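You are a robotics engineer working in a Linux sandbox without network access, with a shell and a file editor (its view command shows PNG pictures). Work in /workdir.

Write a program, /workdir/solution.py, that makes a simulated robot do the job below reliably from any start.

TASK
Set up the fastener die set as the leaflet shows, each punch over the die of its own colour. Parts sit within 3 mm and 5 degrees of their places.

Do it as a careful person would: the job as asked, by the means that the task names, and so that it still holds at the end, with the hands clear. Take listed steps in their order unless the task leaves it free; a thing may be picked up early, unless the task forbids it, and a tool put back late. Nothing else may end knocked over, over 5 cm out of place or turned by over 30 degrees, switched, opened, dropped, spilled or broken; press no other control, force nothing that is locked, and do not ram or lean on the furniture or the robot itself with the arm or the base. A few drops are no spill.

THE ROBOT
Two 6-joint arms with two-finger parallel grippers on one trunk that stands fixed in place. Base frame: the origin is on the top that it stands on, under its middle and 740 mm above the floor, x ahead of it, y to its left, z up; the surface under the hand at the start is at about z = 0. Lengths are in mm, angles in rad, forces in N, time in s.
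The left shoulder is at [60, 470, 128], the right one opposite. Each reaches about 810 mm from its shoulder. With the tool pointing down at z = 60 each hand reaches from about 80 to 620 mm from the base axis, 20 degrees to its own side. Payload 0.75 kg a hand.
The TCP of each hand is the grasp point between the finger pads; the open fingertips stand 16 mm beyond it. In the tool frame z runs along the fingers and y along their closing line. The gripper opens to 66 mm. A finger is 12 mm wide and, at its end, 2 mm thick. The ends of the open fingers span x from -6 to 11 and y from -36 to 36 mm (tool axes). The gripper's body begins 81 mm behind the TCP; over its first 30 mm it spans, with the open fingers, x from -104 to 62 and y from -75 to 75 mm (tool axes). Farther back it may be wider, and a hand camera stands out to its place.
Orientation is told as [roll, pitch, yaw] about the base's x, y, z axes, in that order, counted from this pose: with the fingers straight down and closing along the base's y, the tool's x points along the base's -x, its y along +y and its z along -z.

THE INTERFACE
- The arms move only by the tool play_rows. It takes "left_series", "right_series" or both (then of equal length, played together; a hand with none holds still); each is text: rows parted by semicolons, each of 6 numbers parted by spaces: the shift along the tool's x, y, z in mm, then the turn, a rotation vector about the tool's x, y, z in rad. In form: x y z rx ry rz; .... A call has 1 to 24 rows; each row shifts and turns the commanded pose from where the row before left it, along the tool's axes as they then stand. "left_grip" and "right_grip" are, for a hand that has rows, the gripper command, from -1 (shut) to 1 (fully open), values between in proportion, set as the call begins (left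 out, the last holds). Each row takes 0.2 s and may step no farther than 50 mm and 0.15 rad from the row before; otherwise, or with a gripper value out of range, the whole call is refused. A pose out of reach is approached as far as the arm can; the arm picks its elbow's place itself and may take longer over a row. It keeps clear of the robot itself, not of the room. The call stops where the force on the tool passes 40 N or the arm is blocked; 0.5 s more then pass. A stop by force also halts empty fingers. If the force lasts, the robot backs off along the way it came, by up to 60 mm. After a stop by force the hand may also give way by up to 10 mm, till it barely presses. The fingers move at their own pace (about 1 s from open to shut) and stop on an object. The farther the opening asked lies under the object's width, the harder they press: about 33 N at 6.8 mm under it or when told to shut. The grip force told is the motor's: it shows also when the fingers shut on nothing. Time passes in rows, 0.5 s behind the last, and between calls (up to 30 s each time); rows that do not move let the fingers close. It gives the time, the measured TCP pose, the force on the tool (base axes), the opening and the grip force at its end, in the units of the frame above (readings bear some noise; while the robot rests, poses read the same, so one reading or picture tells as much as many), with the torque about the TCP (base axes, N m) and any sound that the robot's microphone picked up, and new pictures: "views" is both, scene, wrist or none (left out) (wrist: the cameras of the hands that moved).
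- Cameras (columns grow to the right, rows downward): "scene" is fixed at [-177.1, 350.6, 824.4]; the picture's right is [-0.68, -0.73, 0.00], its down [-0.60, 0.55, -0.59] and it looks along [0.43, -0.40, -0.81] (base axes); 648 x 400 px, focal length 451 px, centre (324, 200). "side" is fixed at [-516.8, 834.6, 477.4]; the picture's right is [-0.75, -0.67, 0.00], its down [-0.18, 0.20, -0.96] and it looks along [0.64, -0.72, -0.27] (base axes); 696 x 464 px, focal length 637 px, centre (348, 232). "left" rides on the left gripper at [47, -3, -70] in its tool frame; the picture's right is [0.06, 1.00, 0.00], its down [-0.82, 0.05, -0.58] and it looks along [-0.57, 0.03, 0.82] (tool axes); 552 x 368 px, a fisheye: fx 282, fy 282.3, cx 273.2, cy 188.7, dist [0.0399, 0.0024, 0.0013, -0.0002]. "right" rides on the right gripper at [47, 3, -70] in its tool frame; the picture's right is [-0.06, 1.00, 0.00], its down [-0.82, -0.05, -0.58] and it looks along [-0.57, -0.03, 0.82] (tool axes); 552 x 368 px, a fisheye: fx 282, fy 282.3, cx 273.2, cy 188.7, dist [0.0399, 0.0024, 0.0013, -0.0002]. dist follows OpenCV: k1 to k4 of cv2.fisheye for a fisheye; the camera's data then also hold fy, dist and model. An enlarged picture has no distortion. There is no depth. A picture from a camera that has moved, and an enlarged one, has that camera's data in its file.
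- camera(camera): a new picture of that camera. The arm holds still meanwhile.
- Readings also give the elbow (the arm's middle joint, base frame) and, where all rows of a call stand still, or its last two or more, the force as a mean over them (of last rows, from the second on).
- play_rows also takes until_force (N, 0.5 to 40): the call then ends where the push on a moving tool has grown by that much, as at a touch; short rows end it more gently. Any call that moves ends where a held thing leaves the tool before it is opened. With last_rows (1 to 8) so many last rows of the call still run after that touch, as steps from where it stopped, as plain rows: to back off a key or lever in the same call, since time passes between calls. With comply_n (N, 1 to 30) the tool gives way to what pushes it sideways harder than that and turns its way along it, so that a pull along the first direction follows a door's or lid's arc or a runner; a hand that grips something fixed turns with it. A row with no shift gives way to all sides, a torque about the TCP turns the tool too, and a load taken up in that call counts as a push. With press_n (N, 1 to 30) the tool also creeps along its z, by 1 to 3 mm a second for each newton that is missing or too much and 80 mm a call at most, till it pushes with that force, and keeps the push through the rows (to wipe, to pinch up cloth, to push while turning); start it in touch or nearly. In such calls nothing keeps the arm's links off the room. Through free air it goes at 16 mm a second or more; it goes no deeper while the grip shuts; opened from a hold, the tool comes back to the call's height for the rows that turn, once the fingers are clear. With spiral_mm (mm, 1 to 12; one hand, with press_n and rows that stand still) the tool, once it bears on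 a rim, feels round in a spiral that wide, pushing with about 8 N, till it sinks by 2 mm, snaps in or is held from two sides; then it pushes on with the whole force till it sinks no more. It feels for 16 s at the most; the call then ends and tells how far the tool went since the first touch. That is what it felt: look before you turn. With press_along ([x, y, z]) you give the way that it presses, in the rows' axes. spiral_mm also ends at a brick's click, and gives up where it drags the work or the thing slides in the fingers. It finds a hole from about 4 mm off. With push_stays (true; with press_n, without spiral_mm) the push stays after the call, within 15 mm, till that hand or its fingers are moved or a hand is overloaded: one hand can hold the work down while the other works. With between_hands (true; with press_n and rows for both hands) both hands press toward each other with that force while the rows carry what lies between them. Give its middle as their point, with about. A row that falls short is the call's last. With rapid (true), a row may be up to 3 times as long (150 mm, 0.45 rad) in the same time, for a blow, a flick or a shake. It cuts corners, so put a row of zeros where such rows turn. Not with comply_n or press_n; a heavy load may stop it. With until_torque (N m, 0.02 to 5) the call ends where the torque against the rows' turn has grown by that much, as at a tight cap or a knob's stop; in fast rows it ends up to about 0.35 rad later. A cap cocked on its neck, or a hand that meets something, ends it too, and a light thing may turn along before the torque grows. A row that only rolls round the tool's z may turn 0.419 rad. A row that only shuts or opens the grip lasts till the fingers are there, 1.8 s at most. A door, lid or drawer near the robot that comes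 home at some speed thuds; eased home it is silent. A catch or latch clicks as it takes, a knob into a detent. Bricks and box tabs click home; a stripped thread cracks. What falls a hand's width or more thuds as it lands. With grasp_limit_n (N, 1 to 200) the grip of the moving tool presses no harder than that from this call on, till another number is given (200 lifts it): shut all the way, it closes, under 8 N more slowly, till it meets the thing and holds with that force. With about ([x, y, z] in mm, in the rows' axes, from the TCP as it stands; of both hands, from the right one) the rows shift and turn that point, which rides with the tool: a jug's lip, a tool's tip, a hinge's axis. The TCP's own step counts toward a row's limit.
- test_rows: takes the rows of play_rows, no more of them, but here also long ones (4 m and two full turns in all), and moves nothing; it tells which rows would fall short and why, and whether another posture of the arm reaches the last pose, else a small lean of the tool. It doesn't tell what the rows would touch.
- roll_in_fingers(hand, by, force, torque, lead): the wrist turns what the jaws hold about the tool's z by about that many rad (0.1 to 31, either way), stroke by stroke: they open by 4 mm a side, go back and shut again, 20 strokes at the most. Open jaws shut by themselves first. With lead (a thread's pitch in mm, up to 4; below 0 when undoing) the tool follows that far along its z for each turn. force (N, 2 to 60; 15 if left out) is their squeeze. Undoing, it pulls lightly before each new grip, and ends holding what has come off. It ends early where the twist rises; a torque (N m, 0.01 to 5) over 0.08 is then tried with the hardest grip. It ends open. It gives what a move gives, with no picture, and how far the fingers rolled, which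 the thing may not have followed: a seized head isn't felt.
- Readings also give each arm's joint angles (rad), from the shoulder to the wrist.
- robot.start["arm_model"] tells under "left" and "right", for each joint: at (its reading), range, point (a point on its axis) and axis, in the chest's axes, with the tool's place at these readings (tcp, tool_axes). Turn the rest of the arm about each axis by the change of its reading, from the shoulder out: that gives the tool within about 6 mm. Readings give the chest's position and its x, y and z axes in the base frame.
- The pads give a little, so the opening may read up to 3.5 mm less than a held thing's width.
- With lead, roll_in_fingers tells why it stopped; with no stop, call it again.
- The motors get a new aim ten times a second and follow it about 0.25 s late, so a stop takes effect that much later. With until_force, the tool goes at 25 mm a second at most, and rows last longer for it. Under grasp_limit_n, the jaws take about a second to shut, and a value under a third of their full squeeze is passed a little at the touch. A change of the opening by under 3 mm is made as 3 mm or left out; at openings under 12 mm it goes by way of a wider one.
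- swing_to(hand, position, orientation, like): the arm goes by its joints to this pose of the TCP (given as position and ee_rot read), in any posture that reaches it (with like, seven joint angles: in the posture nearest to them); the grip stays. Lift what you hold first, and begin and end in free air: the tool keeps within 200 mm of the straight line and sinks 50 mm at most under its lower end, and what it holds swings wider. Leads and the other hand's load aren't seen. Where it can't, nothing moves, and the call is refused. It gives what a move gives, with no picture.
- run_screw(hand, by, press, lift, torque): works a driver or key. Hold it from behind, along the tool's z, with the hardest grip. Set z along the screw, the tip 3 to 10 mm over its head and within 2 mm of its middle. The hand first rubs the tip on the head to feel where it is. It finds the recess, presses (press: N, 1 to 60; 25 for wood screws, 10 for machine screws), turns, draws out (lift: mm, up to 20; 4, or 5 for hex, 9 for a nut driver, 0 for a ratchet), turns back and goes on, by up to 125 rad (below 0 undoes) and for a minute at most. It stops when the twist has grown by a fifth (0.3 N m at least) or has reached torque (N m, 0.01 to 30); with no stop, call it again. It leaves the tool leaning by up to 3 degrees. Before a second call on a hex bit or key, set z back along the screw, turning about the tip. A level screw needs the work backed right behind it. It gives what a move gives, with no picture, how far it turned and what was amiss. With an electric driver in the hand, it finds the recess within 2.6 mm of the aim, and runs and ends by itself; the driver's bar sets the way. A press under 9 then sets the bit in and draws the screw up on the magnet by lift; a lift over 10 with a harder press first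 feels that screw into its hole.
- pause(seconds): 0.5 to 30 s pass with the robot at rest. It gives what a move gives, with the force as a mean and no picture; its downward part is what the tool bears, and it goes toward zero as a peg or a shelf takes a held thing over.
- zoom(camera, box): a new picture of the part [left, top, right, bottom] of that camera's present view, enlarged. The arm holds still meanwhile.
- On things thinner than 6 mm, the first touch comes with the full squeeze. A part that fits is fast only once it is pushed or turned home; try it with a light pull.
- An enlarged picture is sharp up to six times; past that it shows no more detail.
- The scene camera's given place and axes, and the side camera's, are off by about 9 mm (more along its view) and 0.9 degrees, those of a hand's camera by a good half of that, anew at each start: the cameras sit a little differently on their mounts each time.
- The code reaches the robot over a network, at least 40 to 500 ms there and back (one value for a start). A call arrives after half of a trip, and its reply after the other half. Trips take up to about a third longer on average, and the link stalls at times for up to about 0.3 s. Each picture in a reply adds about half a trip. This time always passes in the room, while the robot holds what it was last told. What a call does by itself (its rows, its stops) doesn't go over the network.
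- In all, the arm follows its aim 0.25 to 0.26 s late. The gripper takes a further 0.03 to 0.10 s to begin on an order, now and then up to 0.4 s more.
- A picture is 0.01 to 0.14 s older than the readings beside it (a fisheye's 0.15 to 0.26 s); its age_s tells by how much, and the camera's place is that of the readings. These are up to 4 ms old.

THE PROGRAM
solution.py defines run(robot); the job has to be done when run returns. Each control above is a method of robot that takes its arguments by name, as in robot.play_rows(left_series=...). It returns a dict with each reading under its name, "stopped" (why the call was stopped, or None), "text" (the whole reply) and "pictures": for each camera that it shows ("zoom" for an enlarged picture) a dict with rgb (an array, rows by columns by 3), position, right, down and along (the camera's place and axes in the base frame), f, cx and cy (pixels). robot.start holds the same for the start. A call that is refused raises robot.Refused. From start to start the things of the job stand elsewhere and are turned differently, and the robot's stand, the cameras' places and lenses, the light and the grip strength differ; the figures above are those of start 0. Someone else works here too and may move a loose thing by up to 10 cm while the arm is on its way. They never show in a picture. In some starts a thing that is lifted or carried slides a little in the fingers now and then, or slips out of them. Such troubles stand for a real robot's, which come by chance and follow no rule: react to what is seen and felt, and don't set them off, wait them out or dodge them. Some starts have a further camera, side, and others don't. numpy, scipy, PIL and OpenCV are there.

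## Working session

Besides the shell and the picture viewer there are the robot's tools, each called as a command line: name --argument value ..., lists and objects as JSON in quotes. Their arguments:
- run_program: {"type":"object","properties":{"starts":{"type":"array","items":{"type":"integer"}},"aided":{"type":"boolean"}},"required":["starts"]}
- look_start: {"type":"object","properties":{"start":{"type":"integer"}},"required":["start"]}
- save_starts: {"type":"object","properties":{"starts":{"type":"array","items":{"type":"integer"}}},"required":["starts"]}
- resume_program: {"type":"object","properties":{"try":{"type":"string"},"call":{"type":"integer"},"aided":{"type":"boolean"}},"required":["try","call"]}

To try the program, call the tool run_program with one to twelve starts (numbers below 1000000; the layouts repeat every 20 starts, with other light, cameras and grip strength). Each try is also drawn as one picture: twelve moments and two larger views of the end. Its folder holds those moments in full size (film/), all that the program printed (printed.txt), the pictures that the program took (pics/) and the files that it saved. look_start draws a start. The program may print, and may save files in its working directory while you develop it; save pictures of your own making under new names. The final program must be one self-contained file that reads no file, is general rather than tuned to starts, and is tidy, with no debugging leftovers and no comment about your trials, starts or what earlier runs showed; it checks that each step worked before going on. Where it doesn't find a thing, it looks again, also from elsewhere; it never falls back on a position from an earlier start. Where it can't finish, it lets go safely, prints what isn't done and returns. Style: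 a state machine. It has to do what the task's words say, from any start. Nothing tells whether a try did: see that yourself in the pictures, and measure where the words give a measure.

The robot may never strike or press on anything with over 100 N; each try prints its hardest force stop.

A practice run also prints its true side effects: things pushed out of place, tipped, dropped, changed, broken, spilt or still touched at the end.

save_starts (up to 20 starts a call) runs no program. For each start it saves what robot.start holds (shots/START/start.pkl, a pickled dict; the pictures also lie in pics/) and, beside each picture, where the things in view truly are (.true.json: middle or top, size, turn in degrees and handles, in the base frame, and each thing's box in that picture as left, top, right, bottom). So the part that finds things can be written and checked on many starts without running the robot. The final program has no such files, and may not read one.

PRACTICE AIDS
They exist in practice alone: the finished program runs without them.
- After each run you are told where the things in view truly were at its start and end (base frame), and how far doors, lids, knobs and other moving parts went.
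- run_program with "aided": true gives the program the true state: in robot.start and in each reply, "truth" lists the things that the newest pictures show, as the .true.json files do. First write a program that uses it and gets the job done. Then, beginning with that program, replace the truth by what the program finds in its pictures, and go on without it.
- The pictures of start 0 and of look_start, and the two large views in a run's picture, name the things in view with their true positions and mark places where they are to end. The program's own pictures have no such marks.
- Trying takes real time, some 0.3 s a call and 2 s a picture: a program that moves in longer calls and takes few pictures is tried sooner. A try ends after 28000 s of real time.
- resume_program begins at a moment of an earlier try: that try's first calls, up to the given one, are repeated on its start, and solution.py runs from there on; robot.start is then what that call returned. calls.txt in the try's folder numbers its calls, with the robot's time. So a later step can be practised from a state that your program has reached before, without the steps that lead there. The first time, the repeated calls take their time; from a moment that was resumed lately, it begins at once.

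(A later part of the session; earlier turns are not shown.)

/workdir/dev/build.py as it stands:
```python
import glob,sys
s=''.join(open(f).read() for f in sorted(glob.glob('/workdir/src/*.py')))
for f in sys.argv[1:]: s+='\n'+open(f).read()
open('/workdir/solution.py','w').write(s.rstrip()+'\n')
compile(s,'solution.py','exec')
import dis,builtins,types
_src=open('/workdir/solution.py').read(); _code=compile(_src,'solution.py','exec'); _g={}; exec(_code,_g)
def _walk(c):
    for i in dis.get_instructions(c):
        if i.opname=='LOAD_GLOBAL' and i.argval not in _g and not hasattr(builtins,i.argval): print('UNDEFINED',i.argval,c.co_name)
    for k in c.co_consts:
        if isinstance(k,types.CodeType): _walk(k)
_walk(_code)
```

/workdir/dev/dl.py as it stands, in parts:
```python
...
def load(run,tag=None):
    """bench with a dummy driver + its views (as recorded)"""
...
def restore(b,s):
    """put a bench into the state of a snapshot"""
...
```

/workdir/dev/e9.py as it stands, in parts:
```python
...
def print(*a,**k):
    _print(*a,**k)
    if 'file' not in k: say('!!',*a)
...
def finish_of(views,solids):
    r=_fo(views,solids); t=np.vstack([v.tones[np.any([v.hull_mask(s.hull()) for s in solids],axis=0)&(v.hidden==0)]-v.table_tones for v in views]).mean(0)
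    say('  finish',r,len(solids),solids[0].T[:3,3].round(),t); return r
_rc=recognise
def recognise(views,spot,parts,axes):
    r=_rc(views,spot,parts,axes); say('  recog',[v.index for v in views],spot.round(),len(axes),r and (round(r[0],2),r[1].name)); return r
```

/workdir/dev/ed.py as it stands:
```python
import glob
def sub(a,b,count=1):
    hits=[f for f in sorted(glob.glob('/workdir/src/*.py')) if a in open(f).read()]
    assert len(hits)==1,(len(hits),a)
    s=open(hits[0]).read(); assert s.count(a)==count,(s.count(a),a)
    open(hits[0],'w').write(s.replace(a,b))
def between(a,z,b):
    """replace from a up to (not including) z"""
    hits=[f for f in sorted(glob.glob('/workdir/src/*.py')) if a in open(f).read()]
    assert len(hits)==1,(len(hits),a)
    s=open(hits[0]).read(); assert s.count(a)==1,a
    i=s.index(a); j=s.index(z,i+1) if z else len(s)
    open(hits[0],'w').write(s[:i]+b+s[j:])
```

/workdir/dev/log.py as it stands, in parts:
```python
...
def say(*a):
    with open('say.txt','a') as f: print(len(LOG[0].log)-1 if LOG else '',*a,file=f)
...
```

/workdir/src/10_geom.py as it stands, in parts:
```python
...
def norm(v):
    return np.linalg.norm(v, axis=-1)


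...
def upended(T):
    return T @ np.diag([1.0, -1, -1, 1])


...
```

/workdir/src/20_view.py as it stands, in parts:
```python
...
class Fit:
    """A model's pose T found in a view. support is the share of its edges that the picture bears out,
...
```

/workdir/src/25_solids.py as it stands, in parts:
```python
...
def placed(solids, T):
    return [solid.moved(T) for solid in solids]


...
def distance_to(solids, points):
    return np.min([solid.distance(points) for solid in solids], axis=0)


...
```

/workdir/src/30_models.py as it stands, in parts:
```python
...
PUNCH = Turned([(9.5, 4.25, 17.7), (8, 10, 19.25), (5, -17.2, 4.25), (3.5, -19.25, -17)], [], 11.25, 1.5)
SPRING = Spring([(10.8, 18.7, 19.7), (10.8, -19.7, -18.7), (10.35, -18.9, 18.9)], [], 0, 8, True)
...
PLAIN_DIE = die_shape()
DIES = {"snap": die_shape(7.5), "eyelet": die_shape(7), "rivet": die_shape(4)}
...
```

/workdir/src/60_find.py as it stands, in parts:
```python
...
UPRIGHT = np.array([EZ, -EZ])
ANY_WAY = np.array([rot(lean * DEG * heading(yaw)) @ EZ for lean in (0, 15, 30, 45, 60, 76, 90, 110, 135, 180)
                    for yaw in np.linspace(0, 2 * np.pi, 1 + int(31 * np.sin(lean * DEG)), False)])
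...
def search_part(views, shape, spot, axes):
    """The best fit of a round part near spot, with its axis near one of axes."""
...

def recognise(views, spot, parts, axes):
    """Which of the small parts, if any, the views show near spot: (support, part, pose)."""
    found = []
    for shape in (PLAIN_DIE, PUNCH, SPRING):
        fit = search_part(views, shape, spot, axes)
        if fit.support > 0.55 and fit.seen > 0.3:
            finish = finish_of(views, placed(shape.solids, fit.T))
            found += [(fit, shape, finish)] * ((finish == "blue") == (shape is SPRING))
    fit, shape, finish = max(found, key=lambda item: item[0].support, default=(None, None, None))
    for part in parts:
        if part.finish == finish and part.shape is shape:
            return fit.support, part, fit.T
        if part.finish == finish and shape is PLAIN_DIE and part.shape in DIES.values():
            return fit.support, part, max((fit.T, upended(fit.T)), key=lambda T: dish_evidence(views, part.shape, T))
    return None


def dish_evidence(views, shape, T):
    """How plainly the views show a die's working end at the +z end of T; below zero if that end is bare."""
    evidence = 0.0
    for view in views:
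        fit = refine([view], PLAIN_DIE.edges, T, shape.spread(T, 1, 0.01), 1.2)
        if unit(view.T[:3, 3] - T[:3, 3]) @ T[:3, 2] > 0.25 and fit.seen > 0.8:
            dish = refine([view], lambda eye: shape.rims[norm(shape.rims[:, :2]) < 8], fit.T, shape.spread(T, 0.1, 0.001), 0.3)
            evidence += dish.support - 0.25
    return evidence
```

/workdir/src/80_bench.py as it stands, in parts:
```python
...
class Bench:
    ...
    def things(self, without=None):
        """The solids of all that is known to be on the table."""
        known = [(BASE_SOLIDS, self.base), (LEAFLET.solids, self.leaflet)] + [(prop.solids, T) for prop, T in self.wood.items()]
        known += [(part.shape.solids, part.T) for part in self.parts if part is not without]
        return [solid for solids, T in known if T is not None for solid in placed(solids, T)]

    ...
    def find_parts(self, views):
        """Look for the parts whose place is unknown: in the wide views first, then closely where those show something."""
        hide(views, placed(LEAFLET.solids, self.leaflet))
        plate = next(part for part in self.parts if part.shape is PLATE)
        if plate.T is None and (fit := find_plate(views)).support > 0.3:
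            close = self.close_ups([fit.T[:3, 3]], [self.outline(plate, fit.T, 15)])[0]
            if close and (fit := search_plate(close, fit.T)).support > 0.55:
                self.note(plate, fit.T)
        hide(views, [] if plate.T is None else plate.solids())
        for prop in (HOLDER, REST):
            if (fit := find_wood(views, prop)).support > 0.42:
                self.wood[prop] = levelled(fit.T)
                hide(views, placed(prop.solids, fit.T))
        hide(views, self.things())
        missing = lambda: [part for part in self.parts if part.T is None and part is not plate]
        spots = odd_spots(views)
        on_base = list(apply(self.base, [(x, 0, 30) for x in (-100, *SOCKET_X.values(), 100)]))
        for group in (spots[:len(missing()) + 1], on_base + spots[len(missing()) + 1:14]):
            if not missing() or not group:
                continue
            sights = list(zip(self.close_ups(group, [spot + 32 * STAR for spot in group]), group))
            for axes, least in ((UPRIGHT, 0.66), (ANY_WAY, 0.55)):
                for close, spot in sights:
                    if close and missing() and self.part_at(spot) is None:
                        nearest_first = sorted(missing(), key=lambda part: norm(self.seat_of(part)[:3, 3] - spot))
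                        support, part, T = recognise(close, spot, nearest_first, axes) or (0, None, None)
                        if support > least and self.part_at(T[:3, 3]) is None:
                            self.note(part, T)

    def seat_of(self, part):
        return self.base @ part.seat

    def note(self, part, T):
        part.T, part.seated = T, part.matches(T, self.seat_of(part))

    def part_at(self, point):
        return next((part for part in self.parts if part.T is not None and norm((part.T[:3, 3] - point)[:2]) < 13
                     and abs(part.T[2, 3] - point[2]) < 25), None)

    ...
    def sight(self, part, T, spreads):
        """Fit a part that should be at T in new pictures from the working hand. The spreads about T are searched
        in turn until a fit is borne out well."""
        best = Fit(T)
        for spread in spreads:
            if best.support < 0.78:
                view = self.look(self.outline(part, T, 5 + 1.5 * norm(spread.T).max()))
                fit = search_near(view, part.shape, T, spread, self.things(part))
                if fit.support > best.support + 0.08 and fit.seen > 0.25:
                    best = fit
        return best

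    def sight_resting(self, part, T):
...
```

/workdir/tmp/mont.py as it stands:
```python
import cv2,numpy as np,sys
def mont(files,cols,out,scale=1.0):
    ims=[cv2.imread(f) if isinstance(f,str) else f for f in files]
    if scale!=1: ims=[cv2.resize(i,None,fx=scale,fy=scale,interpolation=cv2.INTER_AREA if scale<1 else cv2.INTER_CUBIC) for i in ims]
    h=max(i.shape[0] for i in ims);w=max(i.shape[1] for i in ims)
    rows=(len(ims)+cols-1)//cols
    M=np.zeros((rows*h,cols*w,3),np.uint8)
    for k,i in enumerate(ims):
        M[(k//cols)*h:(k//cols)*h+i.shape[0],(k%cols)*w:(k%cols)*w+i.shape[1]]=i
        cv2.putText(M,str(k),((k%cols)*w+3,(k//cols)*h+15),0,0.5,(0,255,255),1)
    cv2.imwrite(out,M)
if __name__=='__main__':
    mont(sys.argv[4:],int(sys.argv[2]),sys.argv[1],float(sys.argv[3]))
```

View /workdir/tmp/v.png

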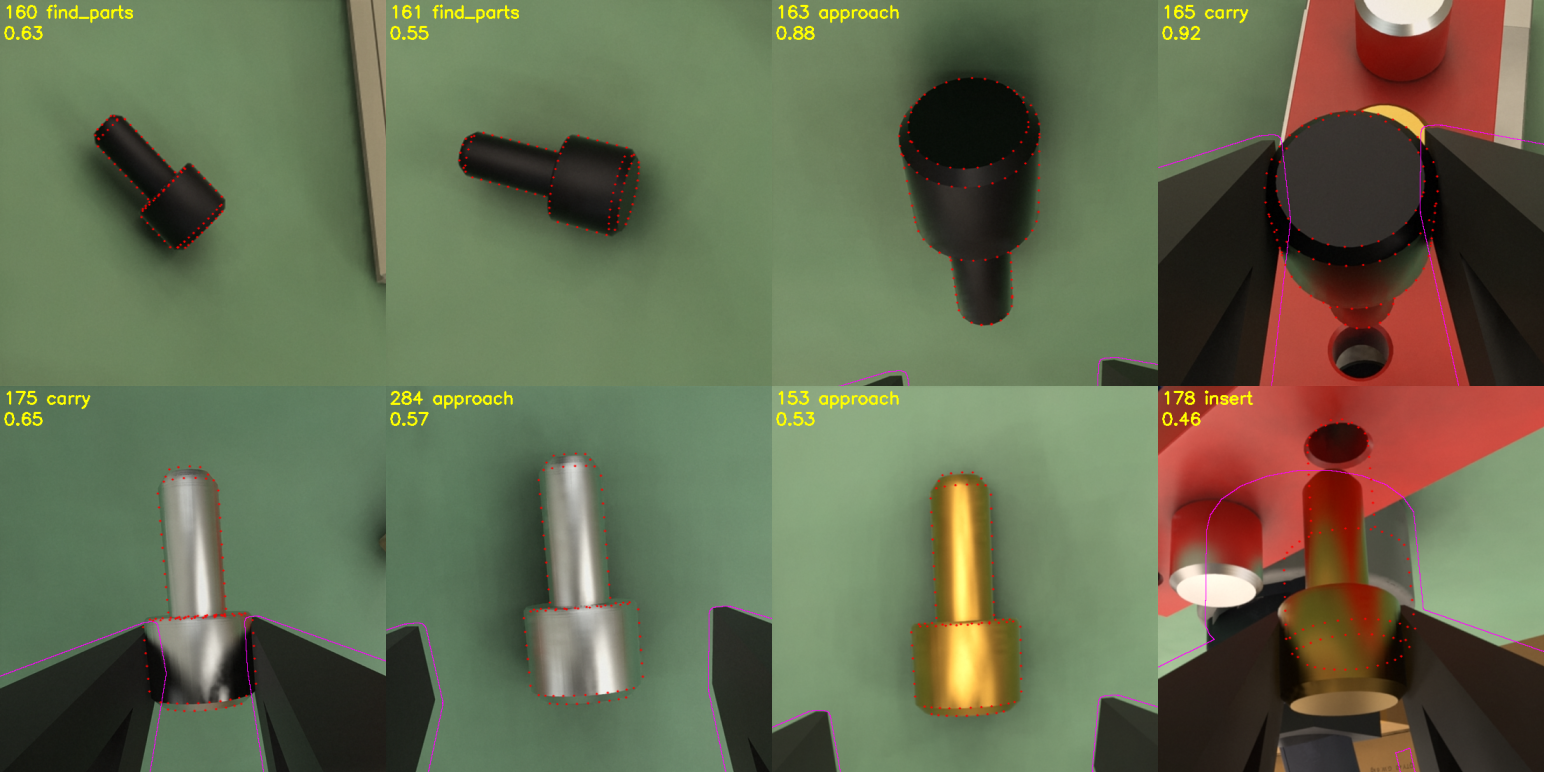

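```bash
cd /workdir && cat > tmp/e1.py <<'EOF'
exec(open('dev/ed.py').read())
between('''def recognise(views''','''def dish_evidence''','''def recognise(views, spot, parts, axes):
    """Which of the small parts, if any, the views show near spot: (support, part, pose)."""
    found = [(0.0, None, None)]
    for shape, kinds in ((PLAIN_DIE, DIES.values()), (PUNCH, [PUNCH]), (SPRING, [SPRING])):
        fit = search_part(views, shape, spot, axes)
        if fit.support > 0.4 and fit.seen > 0.3:
            finish = finish_of(views, placed(shape.solids, fit.T))
            part = next((part for part in parts if part.finish == finish and part.shape in kinds), None)
            if (finish == "blue") == (shape is SPRING):
                found.append((fit.support, part, part and right_way_round(views, part.shape, fit.T)))
    return max(found, key=lambda item: item[0] + 0.08 * (item[1] is not None))


def right_way_round(views, shape, T):
    """A die's outline is the same end for end; its working end tells which way it stands."""
    return max((T, upended(T)), key=lambda T: dish_evidence(views, shape, T)) if shape in DIES.values() else T


''')
between('''            for axes, least in ((UPRIGHT''','''    def seat_of''','''            for axes, (close, spot) in itertools.product((UPRIGHT, ANY_WAY), sights):
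                if close and missing() and self.part_at(spot) is None:
                    nearest_first = sorted(missing(), key=lambda part: norm(self.seat_of(part)[:3, 3] - spot))
                    support, part, T = recognise(close, spot, nearest_first, axes)
                    least = 0.66 if axes is UPRIGHT else 0.54 if distance_to(self.things(), spot) < 25 else 0.44
                    if part and support > least and self.part_at(T[:3, 3]) is None:
                        self.note(part, T)

''')
sub('''                    best = fit
        return best
''','''                    best = Fit(right_way_round([view], part.shape, fit.T), fit.support)
        return best
''')
EOF
python tmp/e1.py; sed -i 's/r and (round(r\[0\],2),r\[1\].name))/(round(float(r[0]),2),r[1] and r[1].name))/' dev/e9.py; cat > tmp/s3.py <<'EOF'
exec(open('dev/dl.py').read())
import re
D={}
for run in sys.argv[1:]:
    S=[(int(m[2]),m[1],float(m[3])) for m in re.finditer(r'sight (\w+ die) v(\d+) sup (\S+)',open(run+'/say.txt').read())]
    b,V,E=load(run,[s[0] for s in S])
    for v,(i,name,sup) in zip(V,S):
        if v.tag not in('approach','release') or sup<.55: continue
        restore(b,[x for x in E['snaps'] if x['call']>=v.meta['call']][0]); p=part(b,name)
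        if p.T is not None: D.setdefault((name,v.tag),[]).append(dish_evidence([v],p.shape,p.T))
for k,v in sorted(D.items()): print(k,np.sort(v))
EOF
python tmp/s3.py runs/016_* runs/013_* runs/012_*
```

```text
('eyelet die', 'approach') [0.59 0.6  0.61 0.61 0.62 0.62 0.63 0.66 0.67 0.67 0.67 0.68]
('eyelet die', 'release') [0.58 0.6  0.61 0.62 0.63 0.64 0.65 0.65 0.65 0.65 0.65 0.65]
('rivet die', 'approach') [0.23 0.25 0.34 0.45 0.56 0.59 0.62 0.66 0.67 0.68 0.69 0.7  0.71]
('rivet die', 'release') [0.32 0.32 0.33 0.35 0.38 0.39 0.41 0.44 0.49 0.49 0.51 0.56 0.59]
('snap die', 'approach') [0.35 0.39 0.4  0.43 0.48 0.51 0.51 0.53 0.55 0.55 0.57 0.59 0.66]
('snap die', 'release') [0.47 0.52 0.52 0.55 0.56 0.57 0.57 0.6  0.61 0.61 0.61 0.64 0.64]
```

```bash
cd /workdir && python dev/build.py dev/log.py dev/e9.py && wc -l src/* solution.py && time python tmp/t.py 010_start208 010_start211 010_start213 2>&1 | tail -40
```

```text
    98 src/10_geom.py
   273 src/20_view.py
    82 src/25_solids.py
   151 src/30_models.py
   243 src/40_arm.py
   226 src/50_motion.py
   206 src/60_find.py
   301 src/80_bench.py
   165 src/85_plan.py
   257 src/90_job.py
  2081 solution.py
  4083 total
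208 eypu:R-10/16(0.1,0.1)>240,-30,19 sndi:L0/16(0.1,1.6) eydi:L0/16(0.1,1.5) ridi:L0/16(0.2,1.5) lesp:L0/16(0.1,1.0) risp:L-15/16(0.1,1.0) pupl:R10/16(4.4,0.1) snap punch NONE eypu:R0/16(0.1,1.4) ripu:R0/16(0.1,1.4) 19
211 sndi:L10/16(0.1,1.5) eydi:R-5/16(0.1,1.5) ridi:L-10/16(0.1,0.1)>200,-10,12 ridi:R0/16(0.1,1.6) lesp:L-5/16(0.1,1.1) risp:R-25/16(0.2,1.0) punch plate NONE snpu:R-10/16(0.1,1.5) eypu:L-135/16(0.6,0.6)>260,110,9 eypu:L45/16(0.6,0.1)>100,-50,19 eypu:R0/16(0.1,1.5) ripu:R0/16(0.1,1.4) 38
213 sndi:R10/16(0.2,1.5) eydi:L0/16(0.2,1.5) ridi:L-5/16(0.1,1.5) lesp:R-10/16(0.1,1.0) risp:L-20/16(0.1,1.0) pupl:L15/16(1.3,0.1) snpu:L0/16(0.1,1.4) eypu:L0/16(0.1,1.4) ripu:L0/16(0.1,1.5) 14
real	1m21.597s
user	1m22.293s
sys	0m0.357s
```

```bash
cd /workdir; cat tmp/sum.sh
```

```text
for r in "$@"; do echo "# $r inserts $(grep -c '== INSERT' $r/say.txt) $(tail -2 $r/say.txt | grep -o 'cpu=[0-9]*')"; grep '!!' $r/say.txt | grep -v "is set up" | cut -c1-110 | head -8; done
```

```bash
cd /workdir && cat src/10_geom.py src/25_solids.py src/30_models.py
```

```text
import contextlib
import enum
import functools
import itertools

import cv2
import numpy as np
from scipy.spatial.transform import Rotation

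# ---------------------------------------------------------------- geometry

EX, EY, EZ = np.eye(3)
DEG = np.pi / 180


def unit(v):
    v = np.asarray(v, float)
    return v / np.maximum(np.linalg.norm(v, axis=-1, keepdims=True), 1e-12)


def norm(v):
    return np.linalg.norm(v, axis=-1)


def rot(vector):
    return Rotation.from_rotvec(vector).as_matrix()


def rotvec(matrix):
    return Rotation.from_matrix(matrix).as_rotvec()


def angle(a, b):
    return float(np.arccos(np.clip(unit(a) @ unit(b), -1, 1)))


def heading(yaw):
    return np.array([np.cos(yaw), np.sin(yaw), 0.0])


def turn_onto(a, b):
    """The shortest rotation that takes direction a to direction b."""
    axis = np.cross(a, b)
    if norm(axis) < 1e-9:
        axis = np.cross(a, EX if abs(unit(a)[0]) < 0.9 else EY)
    return rot(unit(axis) * angle(a, b))


def pose(position=(0, 0, 0), rotation=np.eye(3)):
    T = np.eye(4)
    T[:3, :3], T[:3, 3] = rotation, position
    return T


def inv(T):
    return pose(-T[:3, :3].T @ T[:3, 3], T[:3, :3].T)


def apply(T, points):
    return np.asarray(points, float) @ T[:3, :3].T + T[:3, 3]


def nudged(T, change):
    """T shifted by change[:3] and turned about its own origin by change[3:], in its parent's axes."""
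    return pose(T[:3, 3] + change[:3], rot(change[3:]) @ T[:3, :3])


def shifted(T, shift):
    return pose(T[:3, 3] + shift, T[:3, :3])


def change_to(A, B):
    """The change with nudged(A, change) == B."""
    return np.r_[B[:3, 3] - A[:3, 3], rotvec(B[:3, :3] @ A[:3, :3].T)]


def differs(A, B, by):
    """Whether points around two poses lie more than so many millimetres apart."""
    return norm(change_to(A, B) * np.repeat([1, 30], 3)) > by


def half_turned(T):
    return T @ np.diag([-1.0, -1, 1, 1])


def upended(T):
    return T @ np.diag([1.0, -1, -1, 1])


def levelled(T):
    """The nearest pose that stands upright on the table."""
    return pose(T[:3, 3] * [1, 1, 0], turn_onto(T[:3, 2], EZ) @ T[:3, :3])


def box_corners(low, high):
    return np.array(list(itertools.product(*zip(low, high))), float)


# ---------------------------------------------------------------- solids and clearance

FAR = 25.0      # a clearance beyond this makes no difference


class Solid:
    """A box about the origin of T, with its upright edges rounded by radius.
    One that is not opaque only marks room to keep out of."""

    def __init__(self, T, half, radius=0.0, opaque=True):
        self.T, self.half, self.radius, self.opaque = T, np.asarray(half, float), radius, opaque

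    def moved(self, T):
        return Solid(T @ self.T, self.half, self.radius, self.opaque)

    def grown(self, margin):
        return Solid(self.T, self.half + margin, self.radius + margin)

    def distance(self, points):
        out = np.abs((points - self.T[:3, 3]) @ self.T[:3, :3]) - self.half
        x, y, z = out[..., 0] + self.radius, out[..., 1] + self.radius, out[..., 2]
        flat = np.hypot(np.maximum(x, 0), np.maximum(y, 0)) + np.minimum(np.maximum(x, y), 0) - self.radius
        return np.hypot(np.maximum(flat, 0), np.maximum(z, 0)) + np.minimum(np.maximum(flat, z), 0)

    def hull(self):
        rim = ring_edge((0, 0, 0), 1, 24)[:, :3]
        rim = np.sign(rim) * (self.half - self.radius) + self.radius * rim
        return apply(self.T, np.vstack([rim + self.half * EZ, rim - self.half * EZ]))

    def balls(self, size):
        """Rows of centre and radius that together enclose the solid."""
        counts = np.ceil(2 * self.half / size).astype(int)
        cell = self.half / counts
        centres = np.array(list(itertools.product(*(np.linspace(c - h, h - c, n) for h, c, n in zip(self.half, cell, counts)))))
        return np.c_[apply(self.T, centres), np.full(len(centres), norm(cell))]


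def box(low, high, opaque=True):
    low, high = np.array(low, float), np.array(high, float)
    return Solid(pose((low + high) / 2), (high - low) / 2, 0.0, opaque)


def rod(a, b, radius):
    a, b = np.array(a, float), np.array(b, float)
    return Solid(pose((a + b) / 2, turn_onto(EZ, b - a)), (radius, radius, norm(b - a) / 2), radius)


def placed(solids, T):
    return [solid.moved(T) for solid in solids]


def clearances(solids, groups):
    """How far each of N postures keeps from each solid. A group is the centres (N, K, 3) and radii (K) of
    balls that lie near one another."""
    least = np.full((len(groups[0][0]), len(solids)), FAR)
    for centres, radii in groups:
        middle = centres.mean(1)
        extent = (norm(centres - middle[:, None]) + radii).max(1, initial=0)
        for i, solid in enumerate(solids):
            near = solid.distance(middle) - extent < least[:, i]
            if near.any():
                least[near, i] = np.minimum(least[near, i], (solid.distance(centres[near]) - radii).min(1))
    return least


def distance_to(solids, points):
    return np.min([solid.distance(points) for solid in solids], axis=0)


def unhidden(model, T, solids):
    """A model at about T without the edges that lie in or behind the solids."""
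    solids = placed([solid for solid in solids if solid.opaque and solid.distance(T[:3, 3]) < 130], inv(T))

    def edges(eye):
        edges = model(eye)
        rays = edges[:, :3] + np.r_[1, 2:110:4][:, None, None] * unit(eye - edges[:, :3])
        return edges[distance_to(solids, rays).min(0) > -0.2]

    remembered = functools.cache(lambda *eye: edges(np.array(eye)))
    return (lambda eye: remembered(*np.round(eye / 4) * 4)) if solids else model


# ---------------------------------------------------------------- the things on the table

# The die base's frame: x from the SNAP socket to the RIVET socket, y away from the labels, z up from the table.
SOCKET_X = {"snap": -34.0, "eyelet": 0.0, "rivet": 34.0}
POST_X = (-68.0, 68.0)
SOCKET_FLOOR, BASE_TOP, POST_TOP, POST_RADIUS = 12.0, 22.0, 95.0, 5.9
PLATE_BOTTOM, PLATE_TOP = 62.0, 76.0
BASE_SOLIDS = [box((-112, -36, 0), (112, 36, 13)), box((-88, -34, 0), (88, 34, BASE_TOP))] + [
    rod((x, 0, 0), (x, 0, POST_TOP), POST_RADIUS) for x in POST_X]
WORK_ZONE = box((-88, -32, 0), (88, 32, 120))      # no loose part may be here while the set is put together


def base_edges(eye):
    flange = rectangle_edge((0, 0, 11.5), 111.75, 35.8, 6)
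    edges = [flange[(np.abs(flange[:, 0]) > 90) | (flange[:, 1] * eye[1] > 34 * 34)],
             rectangle_edge((0, 0, BASE_TOP), 87.8, 33.9, 6)]
    for x in SOCKET_X.values():
        edges += [ring_edge((x, 0, BASE_TOP - 1), 10.75, 24), rectangle_edge((x, -25, BASE_TOP + 0.55), 15, 4.55, 4)]
    for x in POST_X:
        edges += [flank_edges(eye, x, POST_RADIUS, BASE_TOP, POST_TOP - 5, 6), ring_edge((x, 0, POST_TOP), 4.25, 14)]
    edges += [ring_edge((x, y, 13), 4.3, 8) for x in (-100, 100) for y in (-22, 22)]
    edges = np.vstack(edges)
    for x in POST_X:
        edges = edges[~behind_cylinder(edges[:, :3], eye, x, POST_RADIUS - 0.3, BASE_TOP, POST_TOP - 2)]
    return edges


class Turned:
    """A round part about its middle, z along its axis: cylinders as (radius, low, high) and further rims as
    (radius, z). The fingers take it at grip_z, or up to grip_shift nearer to the end that they come from."""

    turns = np.array([pose(rotation=rot(turn * DEG * EZ)) for turn in range(0, 360, 10)])      # leave it the same
    rolls = [0]

    def __init__(self, cylinders, rims, grip_z, grip_shift, reversible=False):
        self.cylinders, self.grip_z, self.grip_shift, self.reversible = cylinders, grip_z, grip_shift, reversible
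        self.width = 2 * cylinders[0][0]
        self.half_height = max(high for _, _, high in cylinders)
        self.solids = [rod(low * EZ, high * EZ, radius) for radius, low, high in cylinders]
        rims = list(rims) + [(radius, z) for radius, *ends in cylinders for z in ends]
        self.rims = np.vstack([ring_edge(z * EZ, radius, int(3.5 * radius)) for radius, z in rims])

    def edges(self, eye):
        rims = self.rims[np.abs((unit(eye - self.rims[:, :3]) * self.rims[:, 3:]).sum(1)) < 0.88]
        return self.in_front(np.vstack([rims] + [flank_edges(eye, 0, *each, 2) for each in self.cylinders]), eye)

    def in_front(self, edges, eye):
        return edges[~np.any([behind_cylinder(edges[:, :3], eye, 0, radius - 0.05, low + 0.05, high - 0.05)
                              for radius, low, high in self.cylinders], axis=0)]

    @staticmethod
    def spread(T, shift, turn):
        """The changes of pose that show: a turn about its own axis does not."""
        spread = np.zeros((6, 5))
        spread[:3, :3], spread[3:, 3:] = shift * np.eye(3), turn * T[:3, :2]
        return spread


class Spring(Turned):
    """Of a spring only the outline is used."""

    def edges(self, eye):
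        edges = super().edges(eye)
        return self.in_front(edges, 2 * edges[:, :3] - eye)


class Plate:
    """The punch plate about its middle, x along it. The hand may roll a little about x to get into a gap."""

    turns = np.array([pose(), half_turned(pose())])
    rolls = np.array([0, -5, 5, -9, 9]) * DEG
    width, half_height, grip_z, grip_shift, reversible = 42.0, 7.0, 0.0, 1.5, True
    solids = [box((-86, -21, -7), (86, 21, 7))]
    holes = np.vstack([ring_edge((x, 0, 6.8), 6.3, 20) for x in POST_X]
                      + [ring_edge((x, 0, 6.8), 5.15, 20) for x in SOCKET_X.values()])

    def edges(self, eye):
        return np.vstack([box_edges(eye, (86, 21, 6.8), 4), self.holes])

    @staticmethod
    def spread(T, shift, turn):
        spread = np.zeros((6, 6))
        spread[:3, :3], spread[3:, 3:] = shift * np.eye(3), turn * T[:3, :3]
        return spread


def die_shape(*dish_radii):
    return Turned([(10, -11, 11), (9, -12, 12)], [(radius, 12) for radius in dish_radii], 0, 6.5)


PUNCH = Turned([(9.5, 4.25, 17.7), (8, 10, 19.25), (5, -17.2, 4.25), (3.5, -19.25, -17)], [], 11.25, 1.5)
SPRING = Spring([(10.8, 18.7, 19.7), (10.8, -19.7, -18.7), (10.35, -18.9, 18.9)], [], 0, 8, True)
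PLATE = Plate()
PLAIN_DIE = die_shape()
DIES = {"snap": die_shape(7.5), "eyelet": die_shape(7), "rivet": die_shape(4)}
FINISHES = {"silver": (0.05, 0.02), "black": (-0.9, 0), "brass": (-0.3, 0.38), "blue": (-0.55, -0.34)}    # light, warm


def resting(shape, T):
    """The pose T of a part, raised or lowered until the part touches the table."""
    return shifted(T, -min(solid.moved(T).hull()[:, 2].min() for solid in shape.solids) * EZ)


class Prop:
    """A loose thing that is not part of the set, about the middle of its foot: boxes and further solids."""

    def __init__(self, name, boxes, more=()):
        self.name, self.boxes, self.solids = name, boxes, boxes + list(more)

    def edges(self, eye):
        edges = [(solid.T, box_edges(apply(inv(solid.T), eye), solid.half, 6)) for solid in self.boxes]
        return np.vstack([np.hstack([apply(T, edge[:, :3]), edge[:, 3:] @ T[:3, :3].T]) for T, edge in edges])


BOARD = pose((0, -96, 0), rot(-28 * DEG * EX))
LEAFLET = Prop("leaflet", [box((-210, -96, 0), (210, 97, 4)), box((-210, 0, 0), (210, 4, 300)).moved(BOARD)],
               [box((-160, 0, 0), (160, 150, 220)).moved(BOARD)])
HOLDER = Prop("punch holder", [box((-65, -22, 0), (65, 22, 34))])
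REST = Prop("plate rest", [box((-55, -30, 0), (-43, 30, 12)), box((43, -30, 0), (55, 30, 12)), box((-43, -7, 0), (43, 7, 5))])


class Part:
    """A part of the set: where it is (T, None while unknown), its seat in the base's frame, and how far it
    slides from where it enters that seat."""

    def __init__(self, name, shape, finish, x, bottom, entry):
        self.name, self.shape, self.finish = name, shape, finish
        self.seat, self.depth = pose((x, 0, bottom + shape.half_height)), entry - bottom
        self.T = None
        self.seated = False

    def solids(self, T=None):
        return placed(self.shape.solids, self.T if T is None else T)

    def matches(self, T, seat):
        """Whether the part at T is well within what is allowed of a seat."""
        ends = [(x, 0, 0) for x in POST_X] if self.shape is PLATE else [(0, 0, 0)]
        off = norm(apply(T, ends)[:, None] - apply(seat, ends)).min(1).max()
        lean = angle(T[:3, 2], seat[:3, 2])
        return off < 2.2 and (lean < 4.5 * DEG or self.shape.reversible and lean > 175.5 * DEG)


def parts_in_order():
    """The parts in the order of the leaflet's steps."""
    finishes = {"snap": "silver", "eyelet": "brass", "rivet": "black"}
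    return ([Part(f"{kind} die", DIES[kind], finishes[kind], x, SOCKET_FLOOR, BASE_TOP) for kind, x in SOCKET_X.items()]
            + [Part(f"{side} spring", SPRING, "blue", x, BASE_TOP, POST_TOP) for side, x in zip(("left", "right"), POST_X)]
            + [Part("punch plate", PLATE, "red", 0, PLATE_BOTTOM, POST_TOP)]
            + [Part(f"{kind} punch", PUNCH, finishes[kind], x, PLATE_TOP - 23.5, PLATE_TOP) for kind, x in SOCKET_X.items()])
```

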